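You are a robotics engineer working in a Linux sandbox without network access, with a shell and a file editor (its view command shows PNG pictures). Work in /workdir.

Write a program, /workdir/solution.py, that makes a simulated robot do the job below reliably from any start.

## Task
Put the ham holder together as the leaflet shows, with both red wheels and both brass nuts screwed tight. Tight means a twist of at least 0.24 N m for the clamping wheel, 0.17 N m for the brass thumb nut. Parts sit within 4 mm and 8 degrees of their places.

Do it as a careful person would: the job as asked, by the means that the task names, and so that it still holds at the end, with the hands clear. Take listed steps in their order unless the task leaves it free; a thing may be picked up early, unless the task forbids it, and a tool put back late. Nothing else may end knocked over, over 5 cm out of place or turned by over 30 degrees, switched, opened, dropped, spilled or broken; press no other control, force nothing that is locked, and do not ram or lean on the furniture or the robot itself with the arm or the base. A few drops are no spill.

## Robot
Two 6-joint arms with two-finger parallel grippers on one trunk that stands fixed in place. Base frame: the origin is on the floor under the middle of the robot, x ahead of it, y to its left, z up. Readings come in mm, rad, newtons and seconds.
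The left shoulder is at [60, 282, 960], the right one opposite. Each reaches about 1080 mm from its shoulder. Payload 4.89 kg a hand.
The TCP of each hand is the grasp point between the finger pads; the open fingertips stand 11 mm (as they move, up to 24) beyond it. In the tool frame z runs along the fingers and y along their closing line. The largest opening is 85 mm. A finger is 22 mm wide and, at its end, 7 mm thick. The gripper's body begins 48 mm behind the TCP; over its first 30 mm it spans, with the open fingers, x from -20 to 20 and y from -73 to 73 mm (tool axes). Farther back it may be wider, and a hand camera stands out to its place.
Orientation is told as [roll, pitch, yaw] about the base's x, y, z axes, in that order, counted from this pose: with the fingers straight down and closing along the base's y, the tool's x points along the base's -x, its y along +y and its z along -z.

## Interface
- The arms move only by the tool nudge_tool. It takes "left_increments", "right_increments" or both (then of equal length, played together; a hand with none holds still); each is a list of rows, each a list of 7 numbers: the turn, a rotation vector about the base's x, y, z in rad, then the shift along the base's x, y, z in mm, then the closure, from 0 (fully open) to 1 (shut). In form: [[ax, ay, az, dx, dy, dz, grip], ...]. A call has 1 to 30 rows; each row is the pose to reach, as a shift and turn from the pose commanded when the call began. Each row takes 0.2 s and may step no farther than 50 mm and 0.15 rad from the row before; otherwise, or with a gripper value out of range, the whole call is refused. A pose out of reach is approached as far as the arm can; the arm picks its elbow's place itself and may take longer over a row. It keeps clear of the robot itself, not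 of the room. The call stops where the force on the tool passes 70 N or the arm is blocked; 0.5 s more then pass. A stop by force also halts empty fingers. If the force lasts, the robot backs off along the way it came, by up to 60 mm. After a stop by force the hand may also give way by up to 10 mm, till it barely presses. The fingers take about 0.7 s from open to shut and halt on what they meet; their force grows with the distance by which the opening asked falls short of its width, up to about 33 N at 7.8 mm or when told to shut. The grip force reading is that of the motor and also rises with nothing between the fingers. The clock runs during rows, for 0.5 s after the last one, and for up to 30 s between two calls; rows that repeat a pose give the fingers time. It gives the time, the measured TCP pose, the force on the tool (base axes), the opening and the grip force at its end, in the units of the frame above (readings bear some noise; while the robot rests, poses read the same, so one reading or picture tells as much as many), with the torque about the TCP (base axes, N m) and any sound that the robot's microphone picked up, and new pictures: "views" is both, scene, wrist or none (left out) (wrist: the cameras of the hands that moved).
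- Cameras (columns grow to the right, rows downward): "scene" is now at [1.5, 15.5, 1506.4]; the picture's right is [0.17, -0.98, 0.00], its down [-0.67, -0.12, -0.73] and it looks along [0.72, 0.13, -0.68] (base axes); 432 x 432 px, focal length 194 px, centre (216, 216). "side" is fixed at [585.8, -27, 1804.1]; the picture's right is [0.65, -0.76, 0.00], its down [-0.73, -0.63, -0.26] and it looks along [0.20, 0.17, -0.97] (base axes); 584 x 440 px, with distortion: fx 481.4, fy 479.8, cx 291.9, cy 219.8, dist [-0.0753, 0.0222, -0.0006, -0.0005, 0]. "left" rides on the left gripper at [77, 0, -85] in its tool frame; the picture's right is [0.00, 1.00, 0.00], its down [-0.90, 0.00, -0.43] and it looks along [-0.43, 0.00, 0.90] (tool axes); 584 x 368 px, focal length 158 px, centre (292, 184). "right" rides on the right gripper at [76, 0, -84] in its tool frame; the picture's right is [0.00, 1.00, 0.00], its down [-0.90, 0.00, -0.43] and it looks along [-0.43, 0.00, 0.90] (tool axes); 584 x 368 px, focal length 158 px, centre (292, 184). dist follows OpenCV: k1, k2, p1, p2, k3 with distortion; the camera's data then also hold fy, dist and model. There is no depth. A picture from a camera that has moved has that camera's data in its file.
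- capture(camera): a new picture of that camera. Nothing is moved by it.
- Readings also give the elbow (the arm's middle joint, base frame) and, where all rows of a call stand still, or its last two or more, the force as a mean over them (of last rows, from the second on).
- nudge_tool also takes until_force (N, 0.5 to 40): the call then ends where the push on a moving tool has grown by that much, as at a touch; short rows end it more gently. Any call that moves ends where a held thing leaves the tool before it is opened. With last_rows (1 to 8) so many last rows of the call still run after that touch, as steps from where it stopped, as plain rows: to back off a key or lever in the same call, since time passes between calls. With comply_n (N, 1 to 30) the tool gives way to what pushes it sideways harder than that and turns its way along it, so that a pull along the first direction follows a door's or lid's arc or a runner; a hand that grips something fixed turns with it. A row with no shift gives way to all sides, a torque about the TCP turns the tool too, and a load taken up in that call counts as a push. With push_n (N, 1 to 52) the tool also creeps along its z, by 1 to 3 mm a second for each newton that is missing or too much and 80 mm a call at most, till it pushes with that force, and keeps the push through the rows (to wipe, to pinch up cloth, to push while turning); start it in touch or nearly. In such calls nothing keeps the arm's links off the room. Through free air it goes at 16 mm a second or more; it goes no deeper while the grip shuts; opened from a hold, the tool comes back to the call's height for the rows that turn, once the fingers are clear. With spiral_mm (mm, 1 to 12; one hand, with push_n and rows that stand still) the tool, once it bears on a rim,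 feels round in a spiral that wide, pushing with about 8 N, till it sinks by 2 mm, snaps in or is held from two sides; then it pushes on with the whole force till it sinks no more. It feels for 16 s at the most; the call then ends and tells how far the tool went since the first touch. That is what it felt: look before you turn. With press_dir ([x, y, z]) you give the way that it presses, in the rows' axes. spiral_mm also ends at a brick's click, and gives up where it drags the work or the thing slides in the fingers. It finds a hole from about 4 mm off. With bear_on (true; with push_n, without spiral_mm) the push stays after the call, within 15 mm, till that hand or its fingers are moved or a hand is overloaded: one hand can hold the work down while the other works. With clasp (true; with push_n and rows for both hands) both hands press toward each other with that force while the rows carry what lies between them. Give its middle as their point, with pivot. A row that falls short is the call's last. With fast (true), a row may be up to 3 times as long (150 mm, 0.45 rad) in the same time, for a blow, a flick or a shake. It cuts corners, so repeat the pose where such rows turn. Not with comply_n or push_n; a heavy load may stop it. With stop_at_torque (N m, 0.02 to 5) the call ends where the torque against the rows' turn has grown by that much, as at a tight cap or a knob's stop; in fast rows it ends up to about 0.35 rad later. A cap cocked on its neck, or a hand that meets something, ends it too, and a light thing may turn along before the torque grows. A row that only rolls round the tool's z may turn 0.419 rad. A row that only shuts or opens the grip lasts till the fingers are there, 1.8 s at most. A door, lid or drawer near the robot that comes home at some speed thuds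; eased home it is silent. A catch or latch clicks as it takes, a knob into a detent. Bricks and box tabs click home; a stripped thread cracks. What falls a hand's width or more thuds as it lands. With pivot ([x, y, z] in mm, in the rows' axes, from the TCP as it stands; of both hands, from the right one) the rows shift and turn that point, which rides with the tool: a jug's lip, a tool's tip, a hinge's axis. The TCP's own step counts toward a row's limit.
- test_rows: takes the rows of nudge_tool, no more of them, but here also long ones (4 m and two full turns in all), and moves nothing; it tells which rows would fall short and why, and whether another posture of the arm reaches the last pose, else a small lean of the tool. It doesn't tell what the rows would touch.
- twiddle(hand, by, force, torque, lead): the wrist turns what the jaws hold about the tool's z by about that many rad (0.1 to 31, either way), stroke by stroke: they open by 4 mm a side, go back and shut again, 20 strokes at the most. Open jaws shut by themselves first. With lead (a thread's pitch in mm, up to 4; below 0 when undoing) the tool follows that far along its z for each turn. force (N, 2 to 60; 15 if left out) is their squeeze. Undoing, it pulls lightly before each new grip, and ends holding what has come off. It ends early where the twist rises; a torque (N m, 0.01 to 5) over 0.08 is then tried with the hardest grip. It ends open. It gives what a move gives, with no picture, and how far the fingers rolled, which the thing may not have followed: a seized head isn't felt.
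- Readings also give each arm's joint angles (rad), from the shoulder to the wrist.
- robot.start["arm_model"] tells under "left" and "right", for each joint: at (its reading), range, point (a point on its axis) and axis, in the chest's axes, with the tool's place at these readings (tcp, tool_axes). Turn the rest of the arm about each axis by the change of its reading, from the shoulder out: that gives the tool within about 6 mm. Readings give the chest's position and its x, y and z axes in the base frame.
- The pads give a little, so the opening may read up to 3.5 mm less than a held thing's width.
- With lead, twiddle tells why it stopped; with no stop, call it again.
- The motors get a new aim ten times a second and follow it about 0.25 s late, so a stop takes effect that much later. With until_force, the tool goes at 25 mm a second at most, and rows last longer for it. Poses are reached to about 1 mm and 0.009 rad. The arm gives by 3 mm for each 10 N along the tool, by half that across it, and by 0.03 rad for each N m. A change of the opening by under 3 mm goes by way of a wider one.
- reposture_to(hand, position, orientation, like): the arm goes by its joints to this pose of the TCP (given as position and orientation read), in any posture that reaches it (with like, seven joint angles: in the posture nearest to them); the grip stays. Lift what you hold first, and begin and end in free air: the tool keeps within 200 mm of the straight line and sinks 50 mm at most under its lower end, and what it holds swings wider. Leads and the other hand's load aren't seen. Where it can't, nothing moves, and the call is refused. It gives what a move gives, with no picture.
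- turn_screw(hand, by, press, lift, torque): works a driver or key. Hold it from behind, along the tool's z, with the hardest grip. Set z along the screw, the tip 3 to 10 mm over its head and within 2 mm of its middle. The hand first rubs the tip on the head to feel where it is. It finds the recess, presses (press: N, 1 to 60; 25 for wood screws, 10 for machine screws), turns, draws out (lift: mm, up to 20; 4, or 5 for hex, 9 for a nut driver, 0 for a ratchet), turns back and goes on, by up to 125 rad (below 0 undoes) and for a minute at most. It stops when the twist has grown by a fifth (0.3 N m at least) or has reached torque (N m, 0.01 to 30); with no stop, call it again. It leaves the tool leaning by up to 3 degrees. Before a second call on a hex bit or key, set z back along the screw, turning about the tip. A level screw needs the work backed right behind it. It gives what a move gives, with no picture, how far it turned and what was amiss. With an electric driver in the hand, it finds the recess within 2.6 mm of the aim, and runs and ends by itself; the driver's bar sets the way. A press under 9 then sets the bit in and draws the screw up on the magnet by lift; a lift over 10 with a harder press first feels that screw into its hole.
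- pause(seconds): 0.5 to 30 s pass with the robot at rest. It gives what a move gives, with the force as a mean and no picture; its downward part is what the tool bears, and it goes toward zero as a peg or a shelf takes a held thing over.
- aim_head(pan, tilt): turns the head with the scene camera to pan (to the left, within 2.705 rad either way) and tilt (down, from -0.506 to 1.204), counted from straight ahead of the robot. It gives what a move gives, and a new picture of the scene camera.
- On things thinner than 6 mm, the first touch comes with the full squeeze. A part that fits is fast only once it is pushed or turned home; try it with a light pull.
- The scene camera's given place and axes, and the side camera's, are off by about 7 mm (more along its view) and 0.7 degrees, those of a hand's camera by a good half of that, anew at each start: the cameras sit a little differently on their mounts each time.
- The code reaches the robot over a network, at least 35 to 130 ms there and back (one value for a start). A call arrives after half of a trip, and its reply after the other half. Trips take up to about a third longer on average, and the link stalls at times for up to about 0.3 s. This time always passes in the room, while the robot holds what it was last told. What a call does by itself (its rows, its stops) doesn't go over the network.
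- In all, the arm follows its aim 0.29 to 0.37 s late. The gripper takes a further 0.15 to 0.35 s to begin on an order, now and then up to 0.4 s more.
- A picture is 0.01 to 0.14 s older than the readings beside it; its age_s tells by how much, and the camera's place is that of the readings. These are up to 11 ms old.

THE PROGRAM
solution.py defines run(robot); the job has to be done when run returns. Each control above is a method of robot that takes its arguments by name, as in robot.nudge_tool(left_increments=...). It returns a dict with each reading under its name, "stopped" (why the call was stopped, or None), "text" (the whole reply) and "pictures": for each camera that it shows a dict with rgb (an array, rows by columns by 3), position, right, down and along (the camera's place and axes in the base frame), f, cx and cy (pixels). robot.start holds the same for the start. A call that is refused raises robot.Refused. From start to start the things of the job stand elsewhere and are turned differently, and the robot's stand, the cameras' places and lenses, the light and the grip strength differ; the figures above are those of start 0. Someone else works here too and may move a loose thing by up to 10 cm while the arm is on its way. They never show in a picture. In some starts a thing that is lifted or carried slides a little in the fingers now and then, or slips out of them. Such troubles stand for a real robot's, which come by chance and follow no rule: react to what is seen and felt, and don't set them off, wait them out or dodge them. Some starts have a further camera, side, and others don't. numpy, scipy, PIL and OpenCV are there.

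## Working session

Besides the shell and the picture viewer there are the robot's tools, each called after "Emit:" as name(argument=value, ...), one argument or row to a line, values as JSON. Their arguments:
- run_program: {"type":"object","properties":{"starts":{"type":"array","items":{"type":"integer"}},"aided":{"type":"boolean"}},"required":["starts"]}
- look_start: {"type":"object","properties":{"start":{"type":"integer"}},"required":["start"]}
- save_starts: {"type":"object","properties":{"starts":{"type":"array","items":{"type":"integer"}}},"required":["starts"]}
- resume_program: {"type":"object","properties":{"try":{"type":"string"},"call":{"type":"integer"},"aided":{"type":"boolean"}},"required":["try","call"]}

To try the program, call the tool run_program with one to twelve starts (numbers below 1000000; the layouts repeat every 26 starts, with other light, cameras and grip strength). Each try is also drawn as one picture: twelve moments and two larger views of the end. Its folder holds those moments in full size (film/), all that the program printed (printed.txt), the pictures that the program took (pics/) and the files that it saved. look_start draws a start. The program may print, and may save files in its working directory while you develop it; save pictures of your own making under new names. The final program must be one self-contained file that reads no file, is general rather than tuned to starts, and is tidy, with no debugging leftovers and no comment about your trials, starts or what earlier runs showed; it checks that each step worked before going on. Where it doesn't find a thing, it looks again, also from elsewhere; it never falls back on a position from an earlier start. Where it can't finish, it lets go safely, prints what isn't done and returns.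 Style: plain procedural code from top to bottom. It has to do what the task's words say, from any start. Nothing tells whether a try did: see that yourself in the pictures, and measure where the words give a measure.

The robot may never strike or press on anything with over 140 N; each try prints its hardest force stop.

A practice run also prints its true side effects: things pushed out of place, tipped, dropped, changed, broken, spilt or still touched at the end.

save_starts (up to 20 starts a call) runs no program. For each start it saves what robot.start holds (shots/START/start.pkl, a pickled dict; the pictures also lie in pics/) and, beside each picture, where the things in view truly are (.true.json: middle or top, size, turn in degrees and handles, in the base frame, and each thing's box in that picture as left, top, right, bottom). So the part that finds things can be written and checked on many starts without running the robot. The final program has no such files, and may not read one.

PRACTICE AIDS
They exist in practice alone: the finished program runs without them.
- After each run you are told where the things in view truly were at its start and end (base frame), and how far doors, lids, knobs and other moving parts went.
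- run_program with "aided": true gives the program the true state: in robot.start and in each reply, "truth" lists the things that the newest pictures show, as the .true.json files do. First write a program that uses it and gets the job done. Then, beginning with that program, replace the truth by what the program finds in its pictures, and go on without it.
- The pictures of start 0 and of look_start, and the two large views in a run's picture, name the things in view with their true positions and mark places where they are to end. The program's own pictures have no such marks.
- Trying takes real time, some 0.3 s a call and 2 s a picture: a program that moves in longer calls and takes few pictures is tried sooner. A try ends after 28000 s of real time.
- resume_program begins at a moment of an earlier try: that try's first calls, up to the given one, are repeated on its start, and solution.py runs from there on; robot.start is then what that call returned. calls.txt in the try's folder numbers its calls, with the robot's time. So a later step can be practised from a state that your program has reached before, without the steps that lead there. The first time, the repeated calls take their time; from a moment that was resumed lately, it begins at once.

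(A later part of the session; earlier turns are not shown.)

```bash
cd /workdir; for s in 15 24 21 17 18 19; do echo == $s; grep -B3 -A0 "left the tool" runs/035_start$s/calls.log | cut -c1-250; done; grep -B3 "left the tool" runs/03[0-4]_start*/calls.log | grep "left the" | cut -c1-270
```

```text
== 15
335 598.6 nudge l n=6 [ -0.     0.    -0.     0.65   0.29 -44.68   0.46] {'until_force': 5} -> [706.3 -22.3 764.7] [ 0.    0.   -9.68] F[-0.2  0.9  0.1] T[ 0.    0.02 -0.01] gap 46.4 0.0 
336 599.4 nudge l n=1 [ 0.    0.    0.    0.75 -0.81  1.42  0.46] {} -> [706.6 -23.5 766.2] [ 0.    0.   -9.68] F[-0.5  0.   0. ] T[-0.01  0.02 -0.03] gap 46.4 0.0 
337 601.4 nudge l n=2 [0. 0. 0. 0. 0. 0. 1.] {} -> [706.6 -23.6 766.3] [  0.     0.   -10.08] F[ 0.  -0.6  0. ] T[-0.01  0.    0.01] gap 27.7 28.9 
339 603.6 nudge l n=22 [  0.     0.     0.31 149.52 355.22 216.     1.  ] {} -> [708.3 -24.4 908.8] [  0.    -0.23 -10.08] F[0.2 0.3 0.6] T[-0.05 -0.02 -0.01] gap 0.0 23.8 stopped in row 7 (left hand): the held thing left the tool; the comman
== 24
341 619.8 nudge l n=20 [  -0.      0.     -0.02 -148.57 -547.8  -170.97    0.46] {} -> [711.3 -32.7 810.7] [-0.11  0.   20.4 ] F[ 0.  -1.   0.3] T[-0.04  0.02 -0.01] gap 46.6 0.1 
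343 622.5 nudge l n=6 [  0.     0.    -0.    -0.97   0.93 -45.57   0.46] {'until_force': 5} -> [710.2 -31.1 765.1] [-0.11  0.   20.4 ] F[ 0.3 -0.8  0.6] T[-0.02  0.03 -0.01] gap 46.6 0.0 
344 624.1 nudge l n=2 [0. 0. 0. 0. 0. 0. 1.] {} -> [710.2 -31.1 765.3] [-0.11  0.   20.4 ] F[-0.1  0.1  0.6] T[-0.03  0.01 -0.01] gap 28.0 19.3 
346 626.4 nudge l n=28 [ -0.     0.     0.01 150.05 546.5  216.     1.  ] {} -> [710.4 -30.6 924.4] [ 0.   0.  20.4] F[ 0.7  0.9 -0.5] T[-0.01  0.05 -0.01] gap 0.0 16.6 stopped in row 8 (left hand): the held thing left the tool; the comman
== 21
41 79.1 nudge l n=11 [  -0.      0.     -0.06  -45.68 -182.29   62.99    1.  ] {} -> [889.7 416.3 832. ] [-28.02   0.29  25.44] F[ 0.  -0.2 -0.6] T[0.06 0.05 0.02] gap 3.1 32.6 
42 80.1 pause l n=1 [0 0 0 0 0 0 0] {'seconds': 0.5} -> [889.7 416.4 831.6] [-28.02   0.29  25.44] F[-0.3 -0.1 -0.9] T[ 0.06  0.06 -0.01] gap 3.1 32.4 
44 84.4 nudge l n=11 [  0.01  -0.03   0.     5.52 220.83 -27.64   1.  ] {} -> [895.8 637.8 805. ] [-28.36  -1.49  25.15] F[0.9 0.4 1. ] T[ 0.02  0.   -0.02] gap 0.0 28.4 
46 86.0 nudge l n=8 [-0.02  0.03 -0.01  3.78 14.41  7.43  1.  ] {'until_force': 4} -> [895.8 637.8 804.9] [-28.36  -1.49  25.15] F[-0.4 -0.7 -0.6] T[-0.03  0.01  0.  ] gap 0.0 28.6 stopped in row 1 (left hand): the held thing left the tool; the comma
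--
375 683.5 nudge l n=11 [   0.     -0.     -0.11  -78.82 -186.78 -183.92    0.55] {} -> [788.  230.  802.2] [0.11 0.   7.33] F[0.  0.  0.3] T[-0.01  0.    0.02] gap 38.0 0.1 
377 685.6 nudge l n=5 [ -0.    -0.     0.    -0.5    0.25 -33.42   0.55] {'until_force': 5} -> [788.  230.3 767.9] [ 0.11 -0.11  7.33] F[-0.6  0.3  0.1] T[-0.02  0.01 -0.02] gap 38.0 0.0 
378 687.1 nudge l n=2 [0. 0. 0. 0. 0. 0. 1.] {} -> [788.1 230.3 768. ] [ 0.11 -0.11  7.33] F[ 0.5 -0.8  0.4] T[-0.02  0.    0.  ] gap 24.2 36.6 
380 689.6 nudge l n=15 [ -0.     0.    -0.15  21.72 172.27 216.     1.  ] {} -> [787.5 231.2 962.9] [0.11 0.   7.33] F[0.7 0.1 1. ] T[ 0.01  0.   -0.01] gap 0.1 29.3 stopped in row 9 (left hand): the held thing left the tool; the comman
== 17
376 675.0 nudge l n=1 [ 0.   -0.   -0.   -0.13  0.27 -2.23  0.46] {} -> [703.2 116.7 804.1] [  0.23  -0.11 -82.79] F[ 0.5 -0.4 -0.3] T[-0.03 -0.01  0.01] gap 46.4 0.2 
377 677.0 nudge l n=5 [  0.     0.    -0.    -0.23   0.37 -34.03   0.46] {'until_force': 5} -> [702.3 117.3 769.9] [  0.23  -0.11 -82.79] F[-0.1  0.2 -0.9] T[ 0.03 -0.02 -0.01] gap 46.4 0.2 
378 678.7 nudge l n=2 [0. 0. 0. 0. 0. 0. 1.] {} -> [702.4 117.2 768.9] [  0.    -0.06 -82.79] F[ 0.4 -0.6 -0.3] T[-0.04 -0.02 -0.02] gap 27.7 32.9 
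380 681.5 nudge l n=23 [ -0.    -0.     1.67 153.11 368.67 216.     1.  ] {} -> [ 704.1  121.2 1000.2] [  0.17   0.23 -81.99] F[ 0.6 -0.8  0.8] T[ 0.01 -0.01  0.  ] gap 0.0 26.5 stopped in row 10 (left hand): the held thing left the tool; the comma
== 18
438 752.3 nudge l n=1 [ 0.   -0.   -0.    1.65  0.57  0.96  0.55] {} -> [766.9 168.4 801.1] [0.06 0.23 2.69] F[-0.1  0.   0.3] T[ 0.02  0.02 -0.02] gap 37.8 0.0 
439 754.4 nudge l n=5 [ -0.    -0.    -0.01  -0.05   0.07 -32.34   0.55] {'until_force': 5} -> [767.4 168.2 769.4] [ 0.11 -0.17  2.23] F[ 0.  -0.3  0.5] T[ 0.02 -0.01 -0.01] gap 37.8 0.0 
440 756.0 nudge l n=2 [0. 0. 0. 0. 0. 0. 1.] {} -> [767.3 168.3 769.3] [-0.4  -0.29  2.18] F[ 0.   0.4 -0.6] T[-0.02  0.01  0.  ] gap 24.2 43.3 
442 758.2 nudge l n=16 [  0.     0.    -0.21  35.36 189.02 216.     1.  ] {} -> [767.7 171.2 913.6] [-0.11  0.11  2.23] F[ 0.1  0.8 -0.5] T[0.01 0.04 0.03] gap 0.0 34.8 stopped in row 7 (left hand): the held thing left the tool; the comman
== 19
260 459.9 nudge r n=6 [ -0.    -0.     0.     0.18  -0.26 -44.58   0.32] {'until_force': 5} -> [ 799.1 -183.1  765.8] [ 0.    0.   82.22] F[-0.1 -0.4 -0.1] T[ 0.01 -0.02  0.01] gap 57.7 0.2 
261 460.9 nudge r n=1 [ 0.    0.   -0.    0.48  0.44 -1.18  0.32] {} -> [ 799.8 -182.   764.1] [-0.11  0.   82.22] F[ 0.4 -0.2  0.5] T[0.   0.01 0.  ] gap 57.7 0.2 
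262 463.1 nudge r n=2 [0. 0. 0. 0. 0. 0. 1.] {} -> [ 799.8 -182.1  764. ] [-0.11 -0.11 82.22] F[-0.2 -0.3  0. ] T[ 0.01 -0.05  0.  ] gap 40.2 31.7 
264 465.8 nudge r n=5 [  0.     0.    -0.   -79.74  13.45  20.     1.  ] {} -> [ 720.3 -169.9  783.7] [-0.11  0.   82.22] F[-0.9  0.1 -0.4] T[-0.03 -0.01 -0.01] gap 0.1 25.5 stopped in row 5 (right hand): the held thing left the tool; the comma
runs/030_start3/calls.log:84 157.0 nudge l n=10 [   0.      0.      0.01   55.77 -164.74   55.      1.  ] {} -> [909.4 355.  852.4] [ 0.23 -0.11 -0.17] F[-0.8 -0.2 -0.4] T[0.01 0.   0.02] gap 0.1 20.4 stopped in row 10 (left hand): the held thing left the tool; the comm
runs/030_start4/calls.log:41 89.2 nudge l n=11 [  -0.      0.     -0.04  -23.18 -207.24   54.99    1.  ] {} -> [892.5 533.5 833.7] [-27.79   0.    30.19] F[ 0.3 -1.1  0.8] T[0.03 0.01 0.03] gap 0.0 27.5 stopped in row 8 (left hand): the held thing left the tool; the com
runs/032_start7/calls.log:278 486.1 nudge l n=28 [ -0.    -0.     0.11  93.47 587.28 179.     1.  ] {} -> [ 763.1 -121.2  927.5] [ 0.    0.06 92.42] F[-0.3  0.3  0.3] T[ 0.01  0.03 -0.03] gap 0.1 22.9 stopped in row 8 (left hand): the held thing left the tool; the comma
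runs/032_start7/calls.log:554 940.3 nudge l n=15 [ -0.     0.    -0.03 -52.4  182.16 179.     1.  ] {} -> [880.6 387.7 954.6] [ 0.   -0.11 99.24] F[ 0.  -1.1  0.2] T[0.09 0.03 0.  ] gap 0.0 23.6 stopped in row 13 (left hand): the held thing left the tool; the comma
runs/034_start12/calls.log:167 307.8 nudge l n=21 [  0.     0.    -0.19  -1.9  366.85 187.     1.  ] {} -> [873.  108.6 994.2] [ -0.29  -0.17 119.29] F[ 0.1 -0.7 -0.3] T[-0.07  0.01  0.  ] gap 0.2 26.5 stopped in row 8 (left hand): the held thing left the tool; the comm
```

```bash
cd /workdir; sed -n '/TROUBLE nut 1: it has slipped/,$p' runs/035_start21/trace.txt | grep -v "lower True\|assembly" | head -50 | cut -c1-200; echo; sed -n '/TROUBLE saddle: it has slipped/,$p' runs/035_start15/trace.txt | head -14 | cut -c1-200;  sed -n '/TROUBLE saddle: it has slipped/,$p' runs/035_start24/trace.txt | head -8 | cut -c1-200
```

```text
[380 t=690 r=1096] TROUBLE nut 1: it has slipped out of the fingers
[380 t=690 r=1096] nut 1
[388 t=700 r=1108]   search nut [0.   0.84 0.81 0.65] [786.96 231.75 739.75] [796.41 174.1  755.75] 180.0
[388 t=700 r=1109]  shift right [796.41 174.1 ] [776.   149.07] [150.   0.]
[391 t=710 r=1119]   seen 0.39 [ 3.88 -1.5  -0.  ] 0.66
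[391 t=710 r=1119] TROUBLE nut 1: it is not where it was
[391 t=710 r=1119] nut 1
[399 t=725 r=1136]   search nut [0.   0.73 0.66 0.39] [796.41 174.1  755.75] [794.37 176.32 739.75] 0.0
[402 t=731 r=1143]   play [-0.03  0.52] -0.4 -0.02
[404 t=734 r=1147]   seen 0.54 [ 0.57 -0.41 -0.  ] 0.57
[404 t=734 r=1147]   review nut 0.56
[407 t=739 r=1152]   gap 26.4 36.9 [-1.2 -0.2  0.2]
[408 t=739 r=1154]   in fingers 0.5 [ 0.26  2.21 -0.  ] -0.0
[411 t=744 r=1164]   hold 0.48 [ 0.42 -0.1 ] free 0.48 1.53 [-0.01 -0.33  1.45] 0.0 26.4 1.33
[435 t=775 r=1223]   hold 0.43 [ 0.03 -0.16] free 0.52 1.28 [-0.01 -0.35  1.27] 0.0 26.4 1.15
[457 t=804 r=1273]   hold 0.48 [ 0.31 -0.2 ] free 0.51 1.64 [-0.01 -0.    1.59] -0.0 26.4 1.48
[482 t=836 r=1322] TROUBLE nut 1: it does not go over its pin
[482 t=836 r=1322] nut 1
[484 t=839 r=1327]   hold 0.47 [-0.11 -0.21] free 0.41 0.14 [-0.   -0.22 -0.1 ] -0.0 26.4 -0.22
[486 t=843 r=1331]   down [ 1.06 -0.41 -0.2 ]
[489 t=846 r=1335]   seen 0.52 [-0.47  0.12 -0.  ] 0.52
[489 t=846 r=1335]   review nut 0.56
[495 t=853 r=1344]   search nut [0.   0.79 0.61 0.42] [718.59 407.71 739.75] [717.71 406.93 739.75] 0.0
[498 t=859 r=1350]   play [-0.22 -0.02] -0.06 -0.08
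[500 t=862 r=1353]   seen 0.58 [ 0.54 -0.18 -0.  ] 0.6
[500 t=862 r=1353]   review nut 0.6
[502 t=865 r=1357]   gap 25.7 36.9 [-0.1  0.6 -0.4]
[503 t=865 r=1358]   in fingers 0.54 [ 0.32  1.58 -0.  ] -0.0
[506 t=870 r=1364]   hold 0.57 [0.37 0.  ] free 0.58 0.81 [0.   0.04 0.72] 0.0 25.7 0.2
[533 t=903 r=1432]   hold 0.57 [ 0.2  -0.01] free 0.59 0.36 [0.   0.01 0.3 ] -0.0 25.7 -0.23
[561 t=937 r=1492]   hold 0.57 [ 0.07 -0.07] free 0.57 0.5 [-0.   -0.02  0.5 ] 0.0 25.7 -0.03
[589 t=971 r=1547] TROUBLE nut 1: it does not go over its pin
[589 t=971 r=1547] nut 1
[591 t=974 r=1553]   hold 0.67 [ 0.26 -0.02] free 0.66 0.39 [0.01 0.01 0.3 ] -0.0 25.7 -0.23
[593 t=978 r=1557]   down [ 0.04  0.21 -0.1 ]
[596 t=980 r=1561]   seen 0.63 [-0.67 -0.88 -0.  ] 0.6
[602 t=988 r=1569]   search nut [0.   0.82 0.65 0.31] [717.37 407.32 739.75] [717.   407.01 739.75] 0.0
[605 t=994 r=1576]   play [ 0.12 -0.58] -0.24 -0.32
[607 t=996 r=1579]   seen 0.63 [ 0.39  0.48 -0.  ] 0.56
[607 t=996 r=1579]   review nut 0.59
[609 t=1000 r=1582]   gap 25.6 36.9 [-0.3  0.9  0.8]
[610 t=1000 r=1583]   in fingers 0.51 [-0.19  1.97 -0.  ] -0.0
[613 t=1005 r=1590]   hold 0.53 [-0.01 -0.04] free 0.57 0.26 [-0.   -0.15 -0.23] -0.0 25.6 0.24
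[641 t=1038 r=1646]   hold 0.5 [-0.2  -0.21] free 0.56 0.39 [-0.   -0.23 -0.33] -0.0 25.6 0.14
[669 t=1072 r=1701]   hold 0.56 [ 0.03 -0.04] free 0.59 0.04 [ 0.   -0.03  0.03] -0.0 25.2 0.5
[690 t=1099 r=1747] TROUBLE nut 1: it does not go over its pin
[690 t=1099 r=1747] nut 1
[692 t=1102 r=1753]   hold 0.59 [-0.13 -0.03] free 0.58 0.26 [ 0.   -0.04 -0.23] -0.0 25.2 0.25
[694 t=1106 r=1758]   down [ 0.23  0.19 -0.1 ]
[697 t=1108 r=1761]   seen 0.64 [ 0.16 -1.53 -0.  ] 0.56

[339 t=604 r=963] TROUBLE saddle: it has slipped out of the fingers
[339 t=604 r=963] saddle
[348 t=619 r=982]   search saddle [0.   0.65 0.43 0.45] [708.84 -25.   739.88] [701.44 -56.84 739.88] 0.0
[352 t=629 r=992]   assembly 0.88 [ 0.16 -0.15 -0.  ] 0.03
[352 t=629 r=992]   play [-0.02 -0.01] -0.03 -0.01
[354 t=634 r=997]   seen 0.51 [ 0.31  1.51 -0.  ] 0.81
[358 t=640 r=1003]   gap 14.6 28.5 [0.1 1.  0.7]
[358 t=640 r=1003] TROUBLE saddle: the fingers did not get it
[358 t=640 r=1003] saddle
[367 t=656 r=1022]   search saddle [0.   0.71 0.49 0.53] [701.75 -55.33 739.88] [699.93 -61.46 739.88] 0.0
[371 t=666 r=1031]   assembly 0.88 [ 0.11 -0.2  -0.  ] -0.0
[371 t=666 r=1031]   play [-0.03  0.  ] -0.05 -0.06
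[373 t=671 r=1036]   seen 0.53 [ 0.43  0.18 -0.  ] 0.8
[378 t=677 r=1042]   gap 14.5 28.2 [1.  0.4 2. ]
[346 t=626 r=1007] TROUBLE saddle: it has slipped out of the fingers
[346 t=626 r=1007] saddle
[355 t=642 r=1026]   search saddle [0.   0.57 0.51 0.4 ] [709.7  -30.13 738.9 ] [696.54   3.   738.9 ] 0.0
[380 t=676 r=1067]   search saddle [0.   0.61 0.41 0.54] [709.7  -30.13 738.9 ] [696.98   1.72 738.9 ] 0.0
[380 t=676 r=1067] TROUBLE saddle: the saddle is nowhere to be seen
[380 t=676 r=1067] saddle
[388 t=692 r=1085]   search saddle [0.   0.62 0.52 0.55] [709.7  -30.13 738.9 ] [696.58   3.04 738.9 ] 0.0
[413 t=726 r=1126]   search saddle [0.   0.6  0.51 0.51] [709.7  -30.13 738.9 ] [696.78   1.73 738.9 ] 0.0
```

```bash
cd /workdir; python3 show.py 35s21 391 404 408 411 489 500 raw; cp v/a.png v/b.png; python3 show.py 35s15 354 373 393 raw; cp v/a.png v/c.png
```

```text
[4, 7, 10, 14, 17, 20, 23, 26, 29, 32, 35, 37, 40, 43, 45, 51, 54, 57, 59, 63, 66, 74, 76, 79, 82, 90, 92, 96, 98, 100, 102, 105, 107, 112, 115, 152, 155, 159, 161, 166, 170, 172, 175, 178, 182, 193, 196, 199, 201, 204, 207, 217, 220, 225, 227, 232, 235, 238, 241, 246, 249, 252, 254, 257, 260, 311, 314, 316, 319, 322, 326, 330, 334, 341, 344, 348, 352, 355, 357, 361, 364, 368, 371, 374, 376, 379, 385, 388, 391, 396, 399, 402, 404, 408, 411, 435, 457, 484, 489, 492, 495, 498, 500, 503, 506, 533, 561, 591, 596, 599, 602, 605, 607, 610, 613, 641, 669, 692, 697, 700, 703, 707, 710, 714, 717]
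[4, 7, 10, 14, 17, 20, 23, 26, 29, 32, 35, 37, 44, 47, 54, 56, 62, 65, 73, 75, 79, 81, 83, 86, 88, 93, 96, 135, 138, 142, 144, 149, 153, 155, 159, 162, 169, 172, 176, 180, 184, 188, 200, 203, 206, 208, 212, 215, 223, 226, 230, 232, 237, 240, 248, 251, 257, 260, 264, 267, 269, 275, 278, 328, 331, 333, 338, 345, 348, 352, 354, 364, 367, 371, 373, 384, 387, 391, 393, 403, 406, 410, 412, 417, 420, 423, 428, 431, 434, 438, 441, 443]
```

View /workdir/v/b.png

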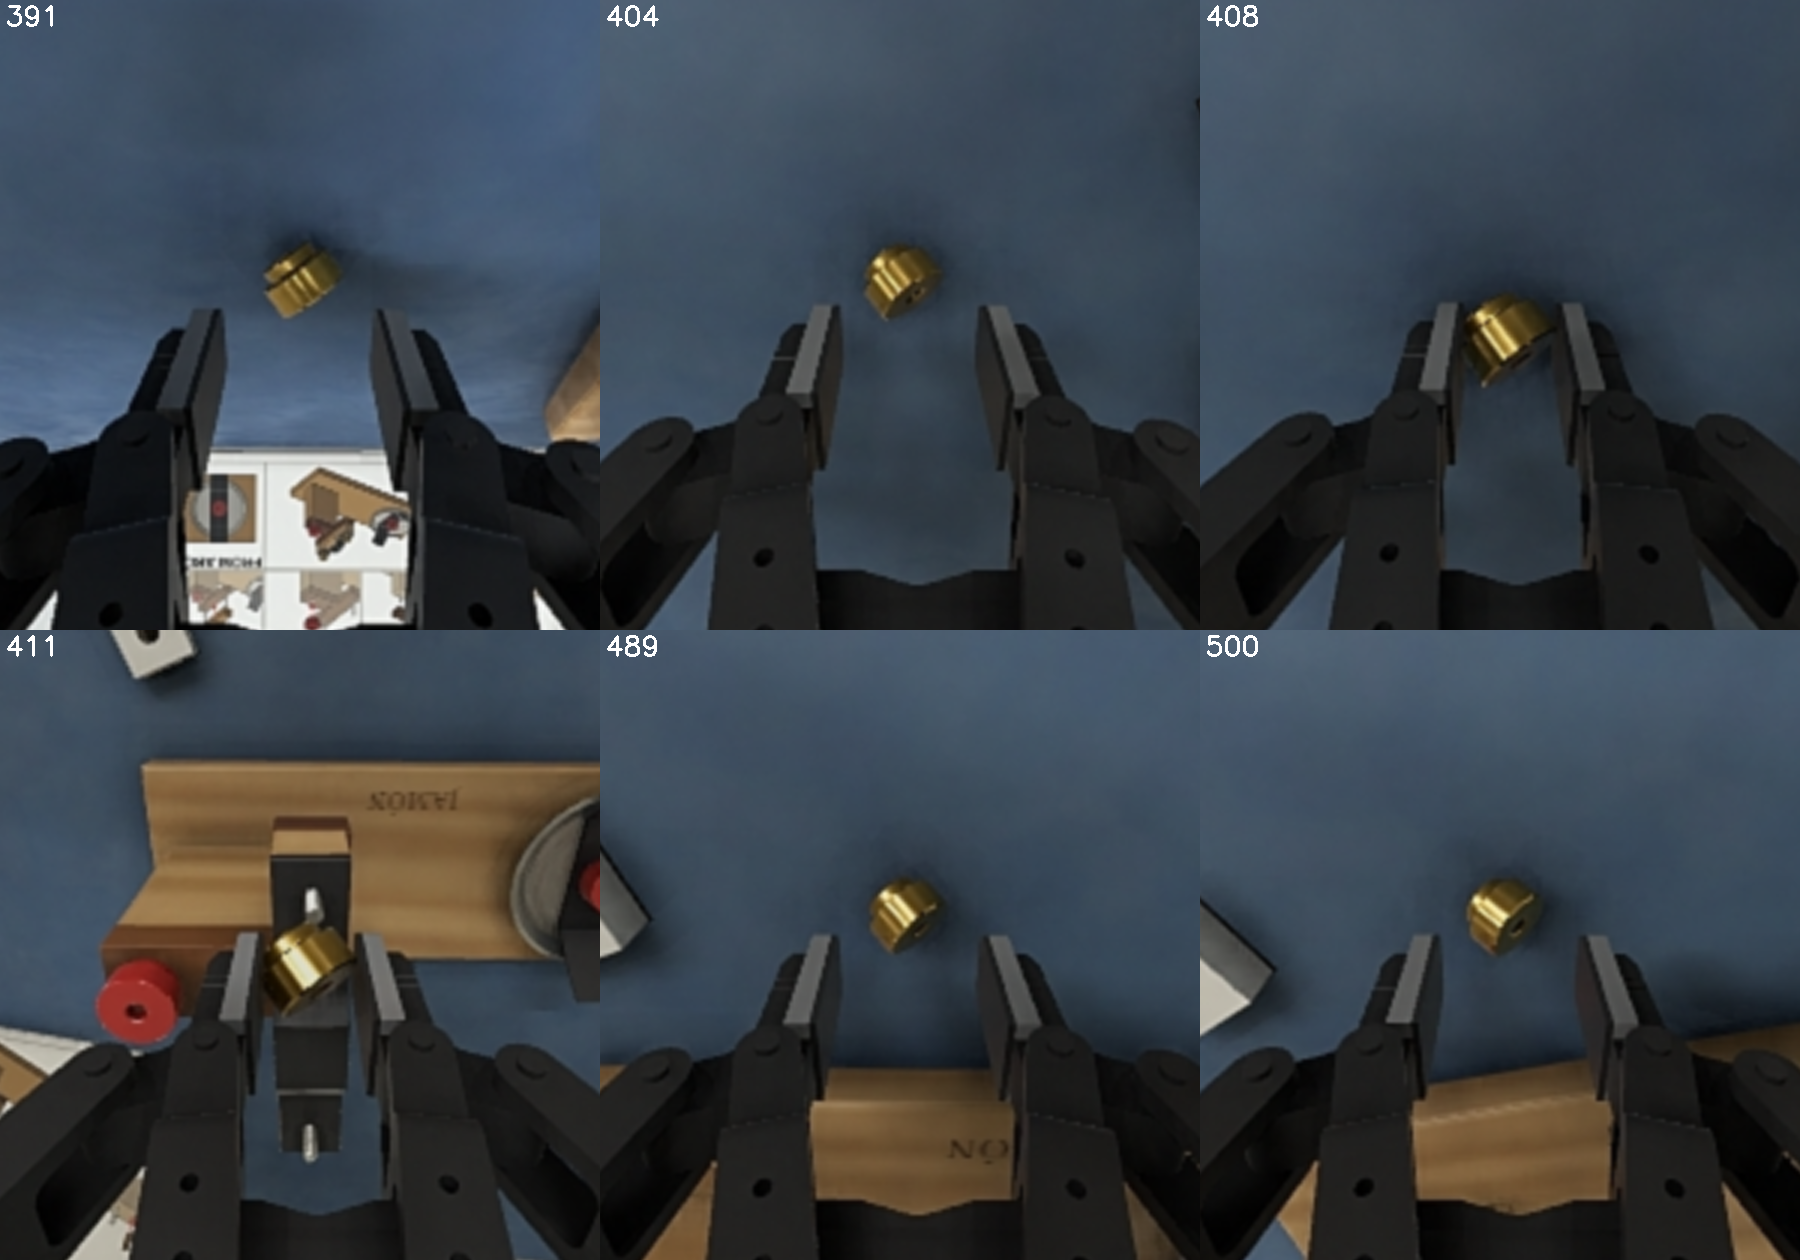

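View /workdir/v/c.png

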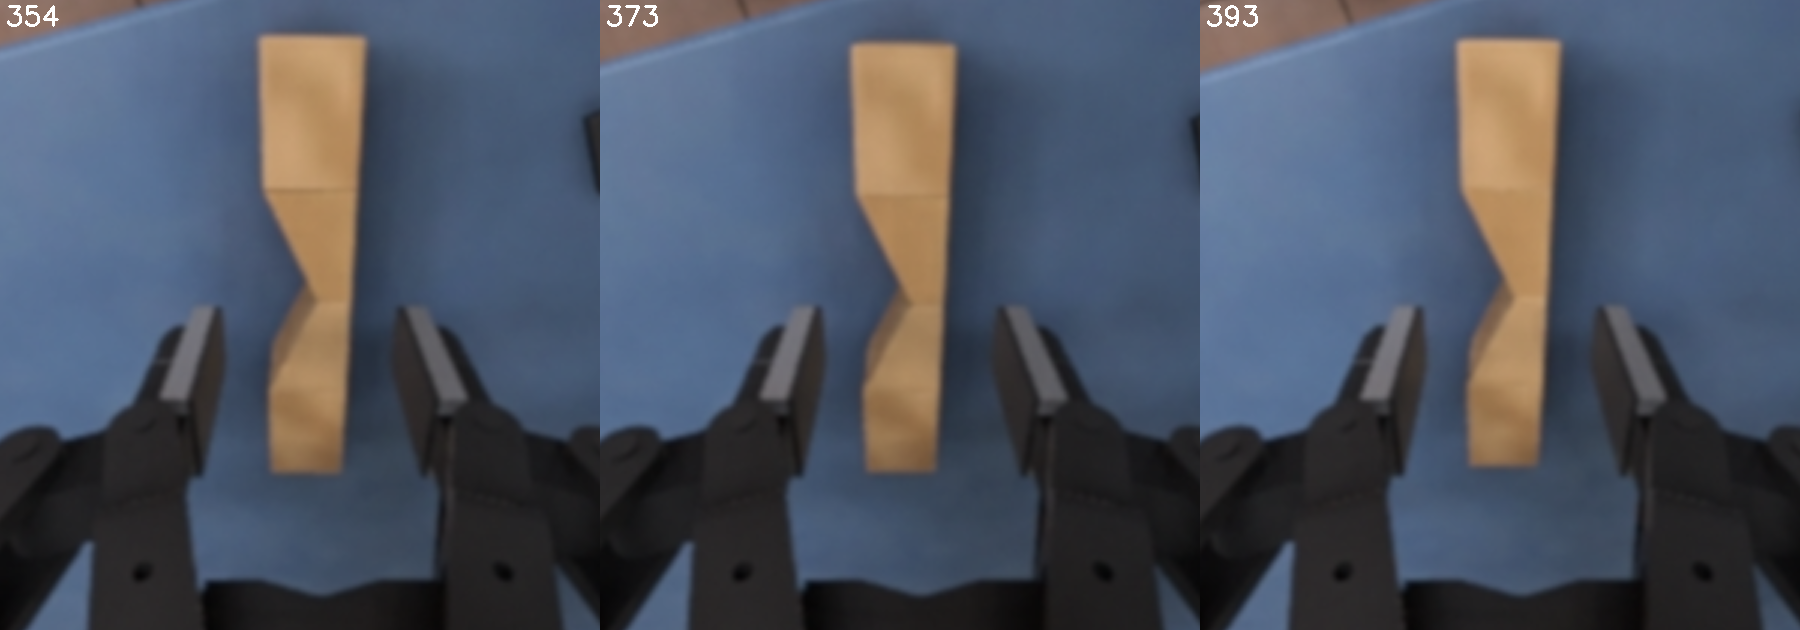

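```bash
cd /workdir; grep "twist\|stroke\|placed" runs/035_start23/trace.txt | cut -c1-120 | awk '{ if ($4=="twist") {n++; s=s" "$5} else { if (n) print n, substr(s,1,900); n=0; s=""; print } }' | tail -40 | cut -c1-700; grep gap runs/035_start23/trace.txt | head -3
```

```text
[129 t=261 r=410]   stroke -0.45 True [-1.29 -0.43  0.  ] [ 1.5 -1.7  0. ] [-0.01  0.02 -0.22] 34.6
13  [0.25] [0.23] [0.25] [0.24] [0.2] [0.17] [0.14] [0.12] [0.11] [0.12] [0.32] [0.39 [0.5
[150 t=286 r=467]   placed 0.92 [0.01 0.57 0.  ] -0.0 0.93
[215 t=423 r=662]   placed 0.86 [-0.01 -0.29 -0.  ] -0.24 0.87
[234 t=454 r=711]   placed 0.47 [-0.05 -0.17 -0.  ] 0.0 0.93
[277 t=529 r=823]   placed 0.84 [ 0.11 -0.4  -0.  ] -0.1 0.88
[295 t=565 r=879]   stroke 32.01 False [ 0.52  0.9  -0.99] [-2.5 -2.  -0.4] [-0.03  0.    0.05] 33.9
[298 t=575 r=898]   stroke 26.31 False [ 0.02 -0.3   0.67] [ 0.2  0.2 -0.1] [-0.04 -0.04  0.04] 33.6
[301 t=584 r=916]   stroke 20.61 False [ 1.02 -0.4  -1.56] [ 0.4 -1.7 -0.3] [-0.06 -0.02  0.02] 33.3
[304 t=594 r=933]   stroke 14.91 False [-0.88  0.3  -0.2 ] [ 2.7 -0.4 -0.3] [-0.01 -0.04  0.03] 33.8
[307 t=603 r=948]   stroke 9.22 False [0.52 0.1  0.27] [ 0.8 -2.   2.8] [0.04 0.06 0.04] 34.0
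[310 t=612 r=961]   stroke 3.52 False [-0.08 -0.3   0.64] [-4.8  0.9  0. ] [0.04 0.03 0.04] 33.8
[313 t=620 r=973]   stroke 1.0 False [ 0.52 -0.5   0.41] [-4.   1.9  3.2] [-0.03  0.01 -0.01] 34.3
[316 t=628 r=986]   stroke 0.02 True [-0.58  1.1  -1.3 ] [-1.2 -0.8  0.9] [ 0.06 -0.05 -0.11] 34.5
23  [0.14] [0.17] [0.13] [0.18] [0.18] [0.21] [0.16] [0.18] [0.06] [0.19] [0.2] [0.27] [0.25] [0.31] [0.31] [0.28] [0.36 [0.38 [0.41 [0.4 [0.44 [0.53 [0.49
[354 t=673 r=1112]   placed 0.95 [-0.25 -0.06 -0.  ] 0.0 0.93
[385 t=725 r=1202]   placed 0.92 [-0.53  0.13  0.  ] 0.07 0.92
[405 t=756 r=1257]   placed 0.88 [ 0.68  0.15 -0.  ] -0.18 0.92
[425 t=793 r=1326]   stroke 32.01 False [-0.26 -0.77 -1.47] [0.4 0.2 0.1] [0.01 0.01 0.02] 24.5
[428 t=803 r=1348]   stroke 26.31 False [-0.46  0.33  0.02] [-0.2 -0.1 -0.1] [ 0.03 -0.04  0.02] 24.3
[431 t=812 r=1370]   stroke 20.61 False [-0.46  0.43  0.32] [7.5 1.7 2.1] [ 0.03 -0.11  0.02] 23.8
[434 t=822 r=1394]   stroke 14.91 False [ 1.04 -0.07  0.51] [0.2 0.1 2.6] [0.04 0.02 0.02] 23.9
[437 t=832 r=1416]   stroke 9.21 False [ 1.44 -0.17 -0.6 ] [-4.4  1.8  2.8] [-0.04  0.05  0.02] 23.8
[440 t=842 r=1440]   stroke 3.52 False [-1.76  0.03  0.6 ] [3.9 0.8 0. ] [-0.01 -0.03 -0.01] 24.0
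[443 t=850 r=1460]   stroke 1.0 False [-0.06 -0.47 -0.91] [-0.4  0.6  0.5] [ 0.03 -0.01  0.  ] 24.4
[446 t=860 r=1489]   stroke -0.5 True [ 0.44  0.13 -0.21] [0.2 0.1 0.8] [ 0.01  0.01 -0.1 ] 23.5
146  [0.11] [0.17] [0.13] [0.16] [0.22] [0.23] [0.25 [0.23] [0.25 [0.23] [0.22] [0.17] [0.16] [0.15] [0.18] [0.12] [0.1] [0.1] [0.08] [0.09] [0.05] [0.] [0.08] [0.1] [0.15] [0.2] [0.22 [0.25 [0.21] [0.19] [0.22 [0.21] [0.14] [0.12] [0.16] [0.13] [0.08] [0.07] [0.02] [0.06] [0.04] [0.06] [0.12] [0.13] [0.19] [0.18] [0.23 [0.2 [0.19] [0.17] [0.2 [0.16] [0.11] [0.13] [0.09] [0.07] [-0.01] [0.02] [0.02] [-0.01] [0.08] [0.12] [0.18] [0.19 [0.24 [0.23 [0.2 [0.16] [0.15] [0.14] [0.11] [0.17] [0.12] [0.09] [0.09] [0.07] [0.03] [0.] [-0.02] [0.06] [0.15] [0.18] [0.22 [0.26 [0.23 [0.18] [0.2 [0.19 [0.17] [0.17] [0.13] [0.09] [0.14] [0.04] [0.07] [0.09] [-0.02] [0.04] [0.12] [0.17] [0.19 [0.21 [0.29 [0
[644 t=1098 r=2200]   stroke -0.5 True [0.34 0.93 0.33] [ 0.7  0.9 -0.1] [ 0.02 -0.01 -0.07] 24.3
105  [0.21] [0.2] [0.13] [0.11] [0.09] [0.11] [0.09] [0.08] [0.02] [-0.01] [0.06] [0.08] [0.18] [0.16] [0.25 [0.19] [0.19] [0.21] [0.16] [0.13] [0.14] [0.05] [0.09] [0.07] [0.03] [0.03] [0.01] [-0.04] [0.01] [0.08] [0.16] [0.2] [0.18] [0.2] [0.2] [0.2] [0.15] [0.12] [0.14] [0.15] [0.09] [0.11] [0.08] [0.04] [0.07] [-0.03] [0.03] [0.11] [0.13] [0.23 [0.29 [0.27 [0.18] [0.2 [0.22 [0.2 [0.15] [0.12] [0.12] [0.1] [0.09] [0.06] [0.02] [-0.02] [0.05] [0.12] [0.12] [0.21 [0.24 [0.24 [0.22 [0.19 [0.16] [0.15] [0.18] [0.14] [0.1] [0.12] [0.07] [0.06] [-0.05] [0.] [0.04] [0.09] [0.22 [0.18] [0.19 [0.23 [0.18] [0.16] [0.17] [0.18] [0.14] [0.12] [0.07] [0.11] [0.08] [0.07] [0.06] [-0.02] [0.05] [0.14] [
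[778 t=1256 r=2674]   placed 0.81 [-0.59  0.32 -0.  ] 0.0 0.81
[800 t=1296 r=2744]   stroke 32.01 False [-0.1  -1.49 -0.67] [0.2 1.2 0.1] [0.02 0.01 0.02] 24.4
[803 t=1306 r=2760]   stroke 26.32 False [0.1  1.11 0.52] [ 0.3  1.8 -0.1] [0.02 0.   0.02] 24.4
[806 t=1316 r=2778]   stroke 20.62 False [ 0.4  -0.39 -0.68] [2.3 2.5 1.6] [0.   0.   0.02] 23.8
[809 t=1325 r=2797]   stroke 14.92 False [0.   0.41 1.71] [-0.3 -1.8 -0.5] [ 0.   -0.01  0.01] 23.6
[812 t=1335 r=2816]   stroke 9.22 False [-0.2  -0.09 -1.3 ] [-0.5  0.1 -0.3] [-0.03 -0.05  0.01] 24.1
[815 t=1344 r=2837]   stroke 3.51 False [-0.3   0.01 -0.2 ] [3.  0.4 1.4] [ 0.01 -0.11 -0.01] 24.0
[818 t=1353 r=2853]   stroke 0.99 False [ 0.5   0.51 -0.41] [5.5 0.6 0.2] [ 0.04 -0.07  0.02] 24.1
[821 t=1361 r=2872]   stroke -0.1 True [-0.1  -0.29 -0.51] [0.2 0.5 1. ] [ 0.03  0.   -0.05] 24.3
132  [0.13] [0.19] [0.19] [0.16] [0.2] [0.15] [0.15] [0.17] [0.08] [0.12] [0.07] [0.08] [0.09] [0.01] [0.07] [0.14] [0.13] [0.16] [0.2] [0.24 [0.31 [0.19] [0.21] [0.17] [0.19] [0.13] [0.16] [0.1] [0.12] [0.11] [0.08] [0.05] [0.06] [0.04] [0.01] [0.08] [0.11] [0.19] [0.27 [0.3 [0.23 [0.19] [0.17] [0.14] [0.12] [0.14] [0.1] [0.1] [0.11] [0.09] [0.04] [0.02] [0.] [0.07] [0.09] [0.11] [0.19 [0.21 [0.26 [0.15] [0.17] [0.19 [0.18] [0.15] [0.17] [0.14] [0.08] [0.04] [0.08] [0.06] [0.03] [-0.05] [0.08] [0.1] [0.15] [0.21 [0.22 [0.24 [0.2 [0.18] [0.2 [0.18] [0.15] [0.15] [0.16] [0.09] [0.04] [0.06] [0.07] [0.02] [-0.01] [0.06] [0.13] [0.16] [0.25 [0.25 [0.23 [0.19 [0.2 [0.14] [0.15] [0.12] [0.14] [0.
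[997 t=1571 r=3443]   placed 0.75 [-0.2  0.3 -0. ] -0.0 0.77
[42 t=80 r=111]   gap 3.4 19.7 [-0.3 -0.7  1.1]
[61 t=110 r=153]   gap 40.0 23.9 [-0.6  0.   3.7]
[96 t=172 r=262]   gap 34.0 23.4 [-0.2  1.   0. ]
```

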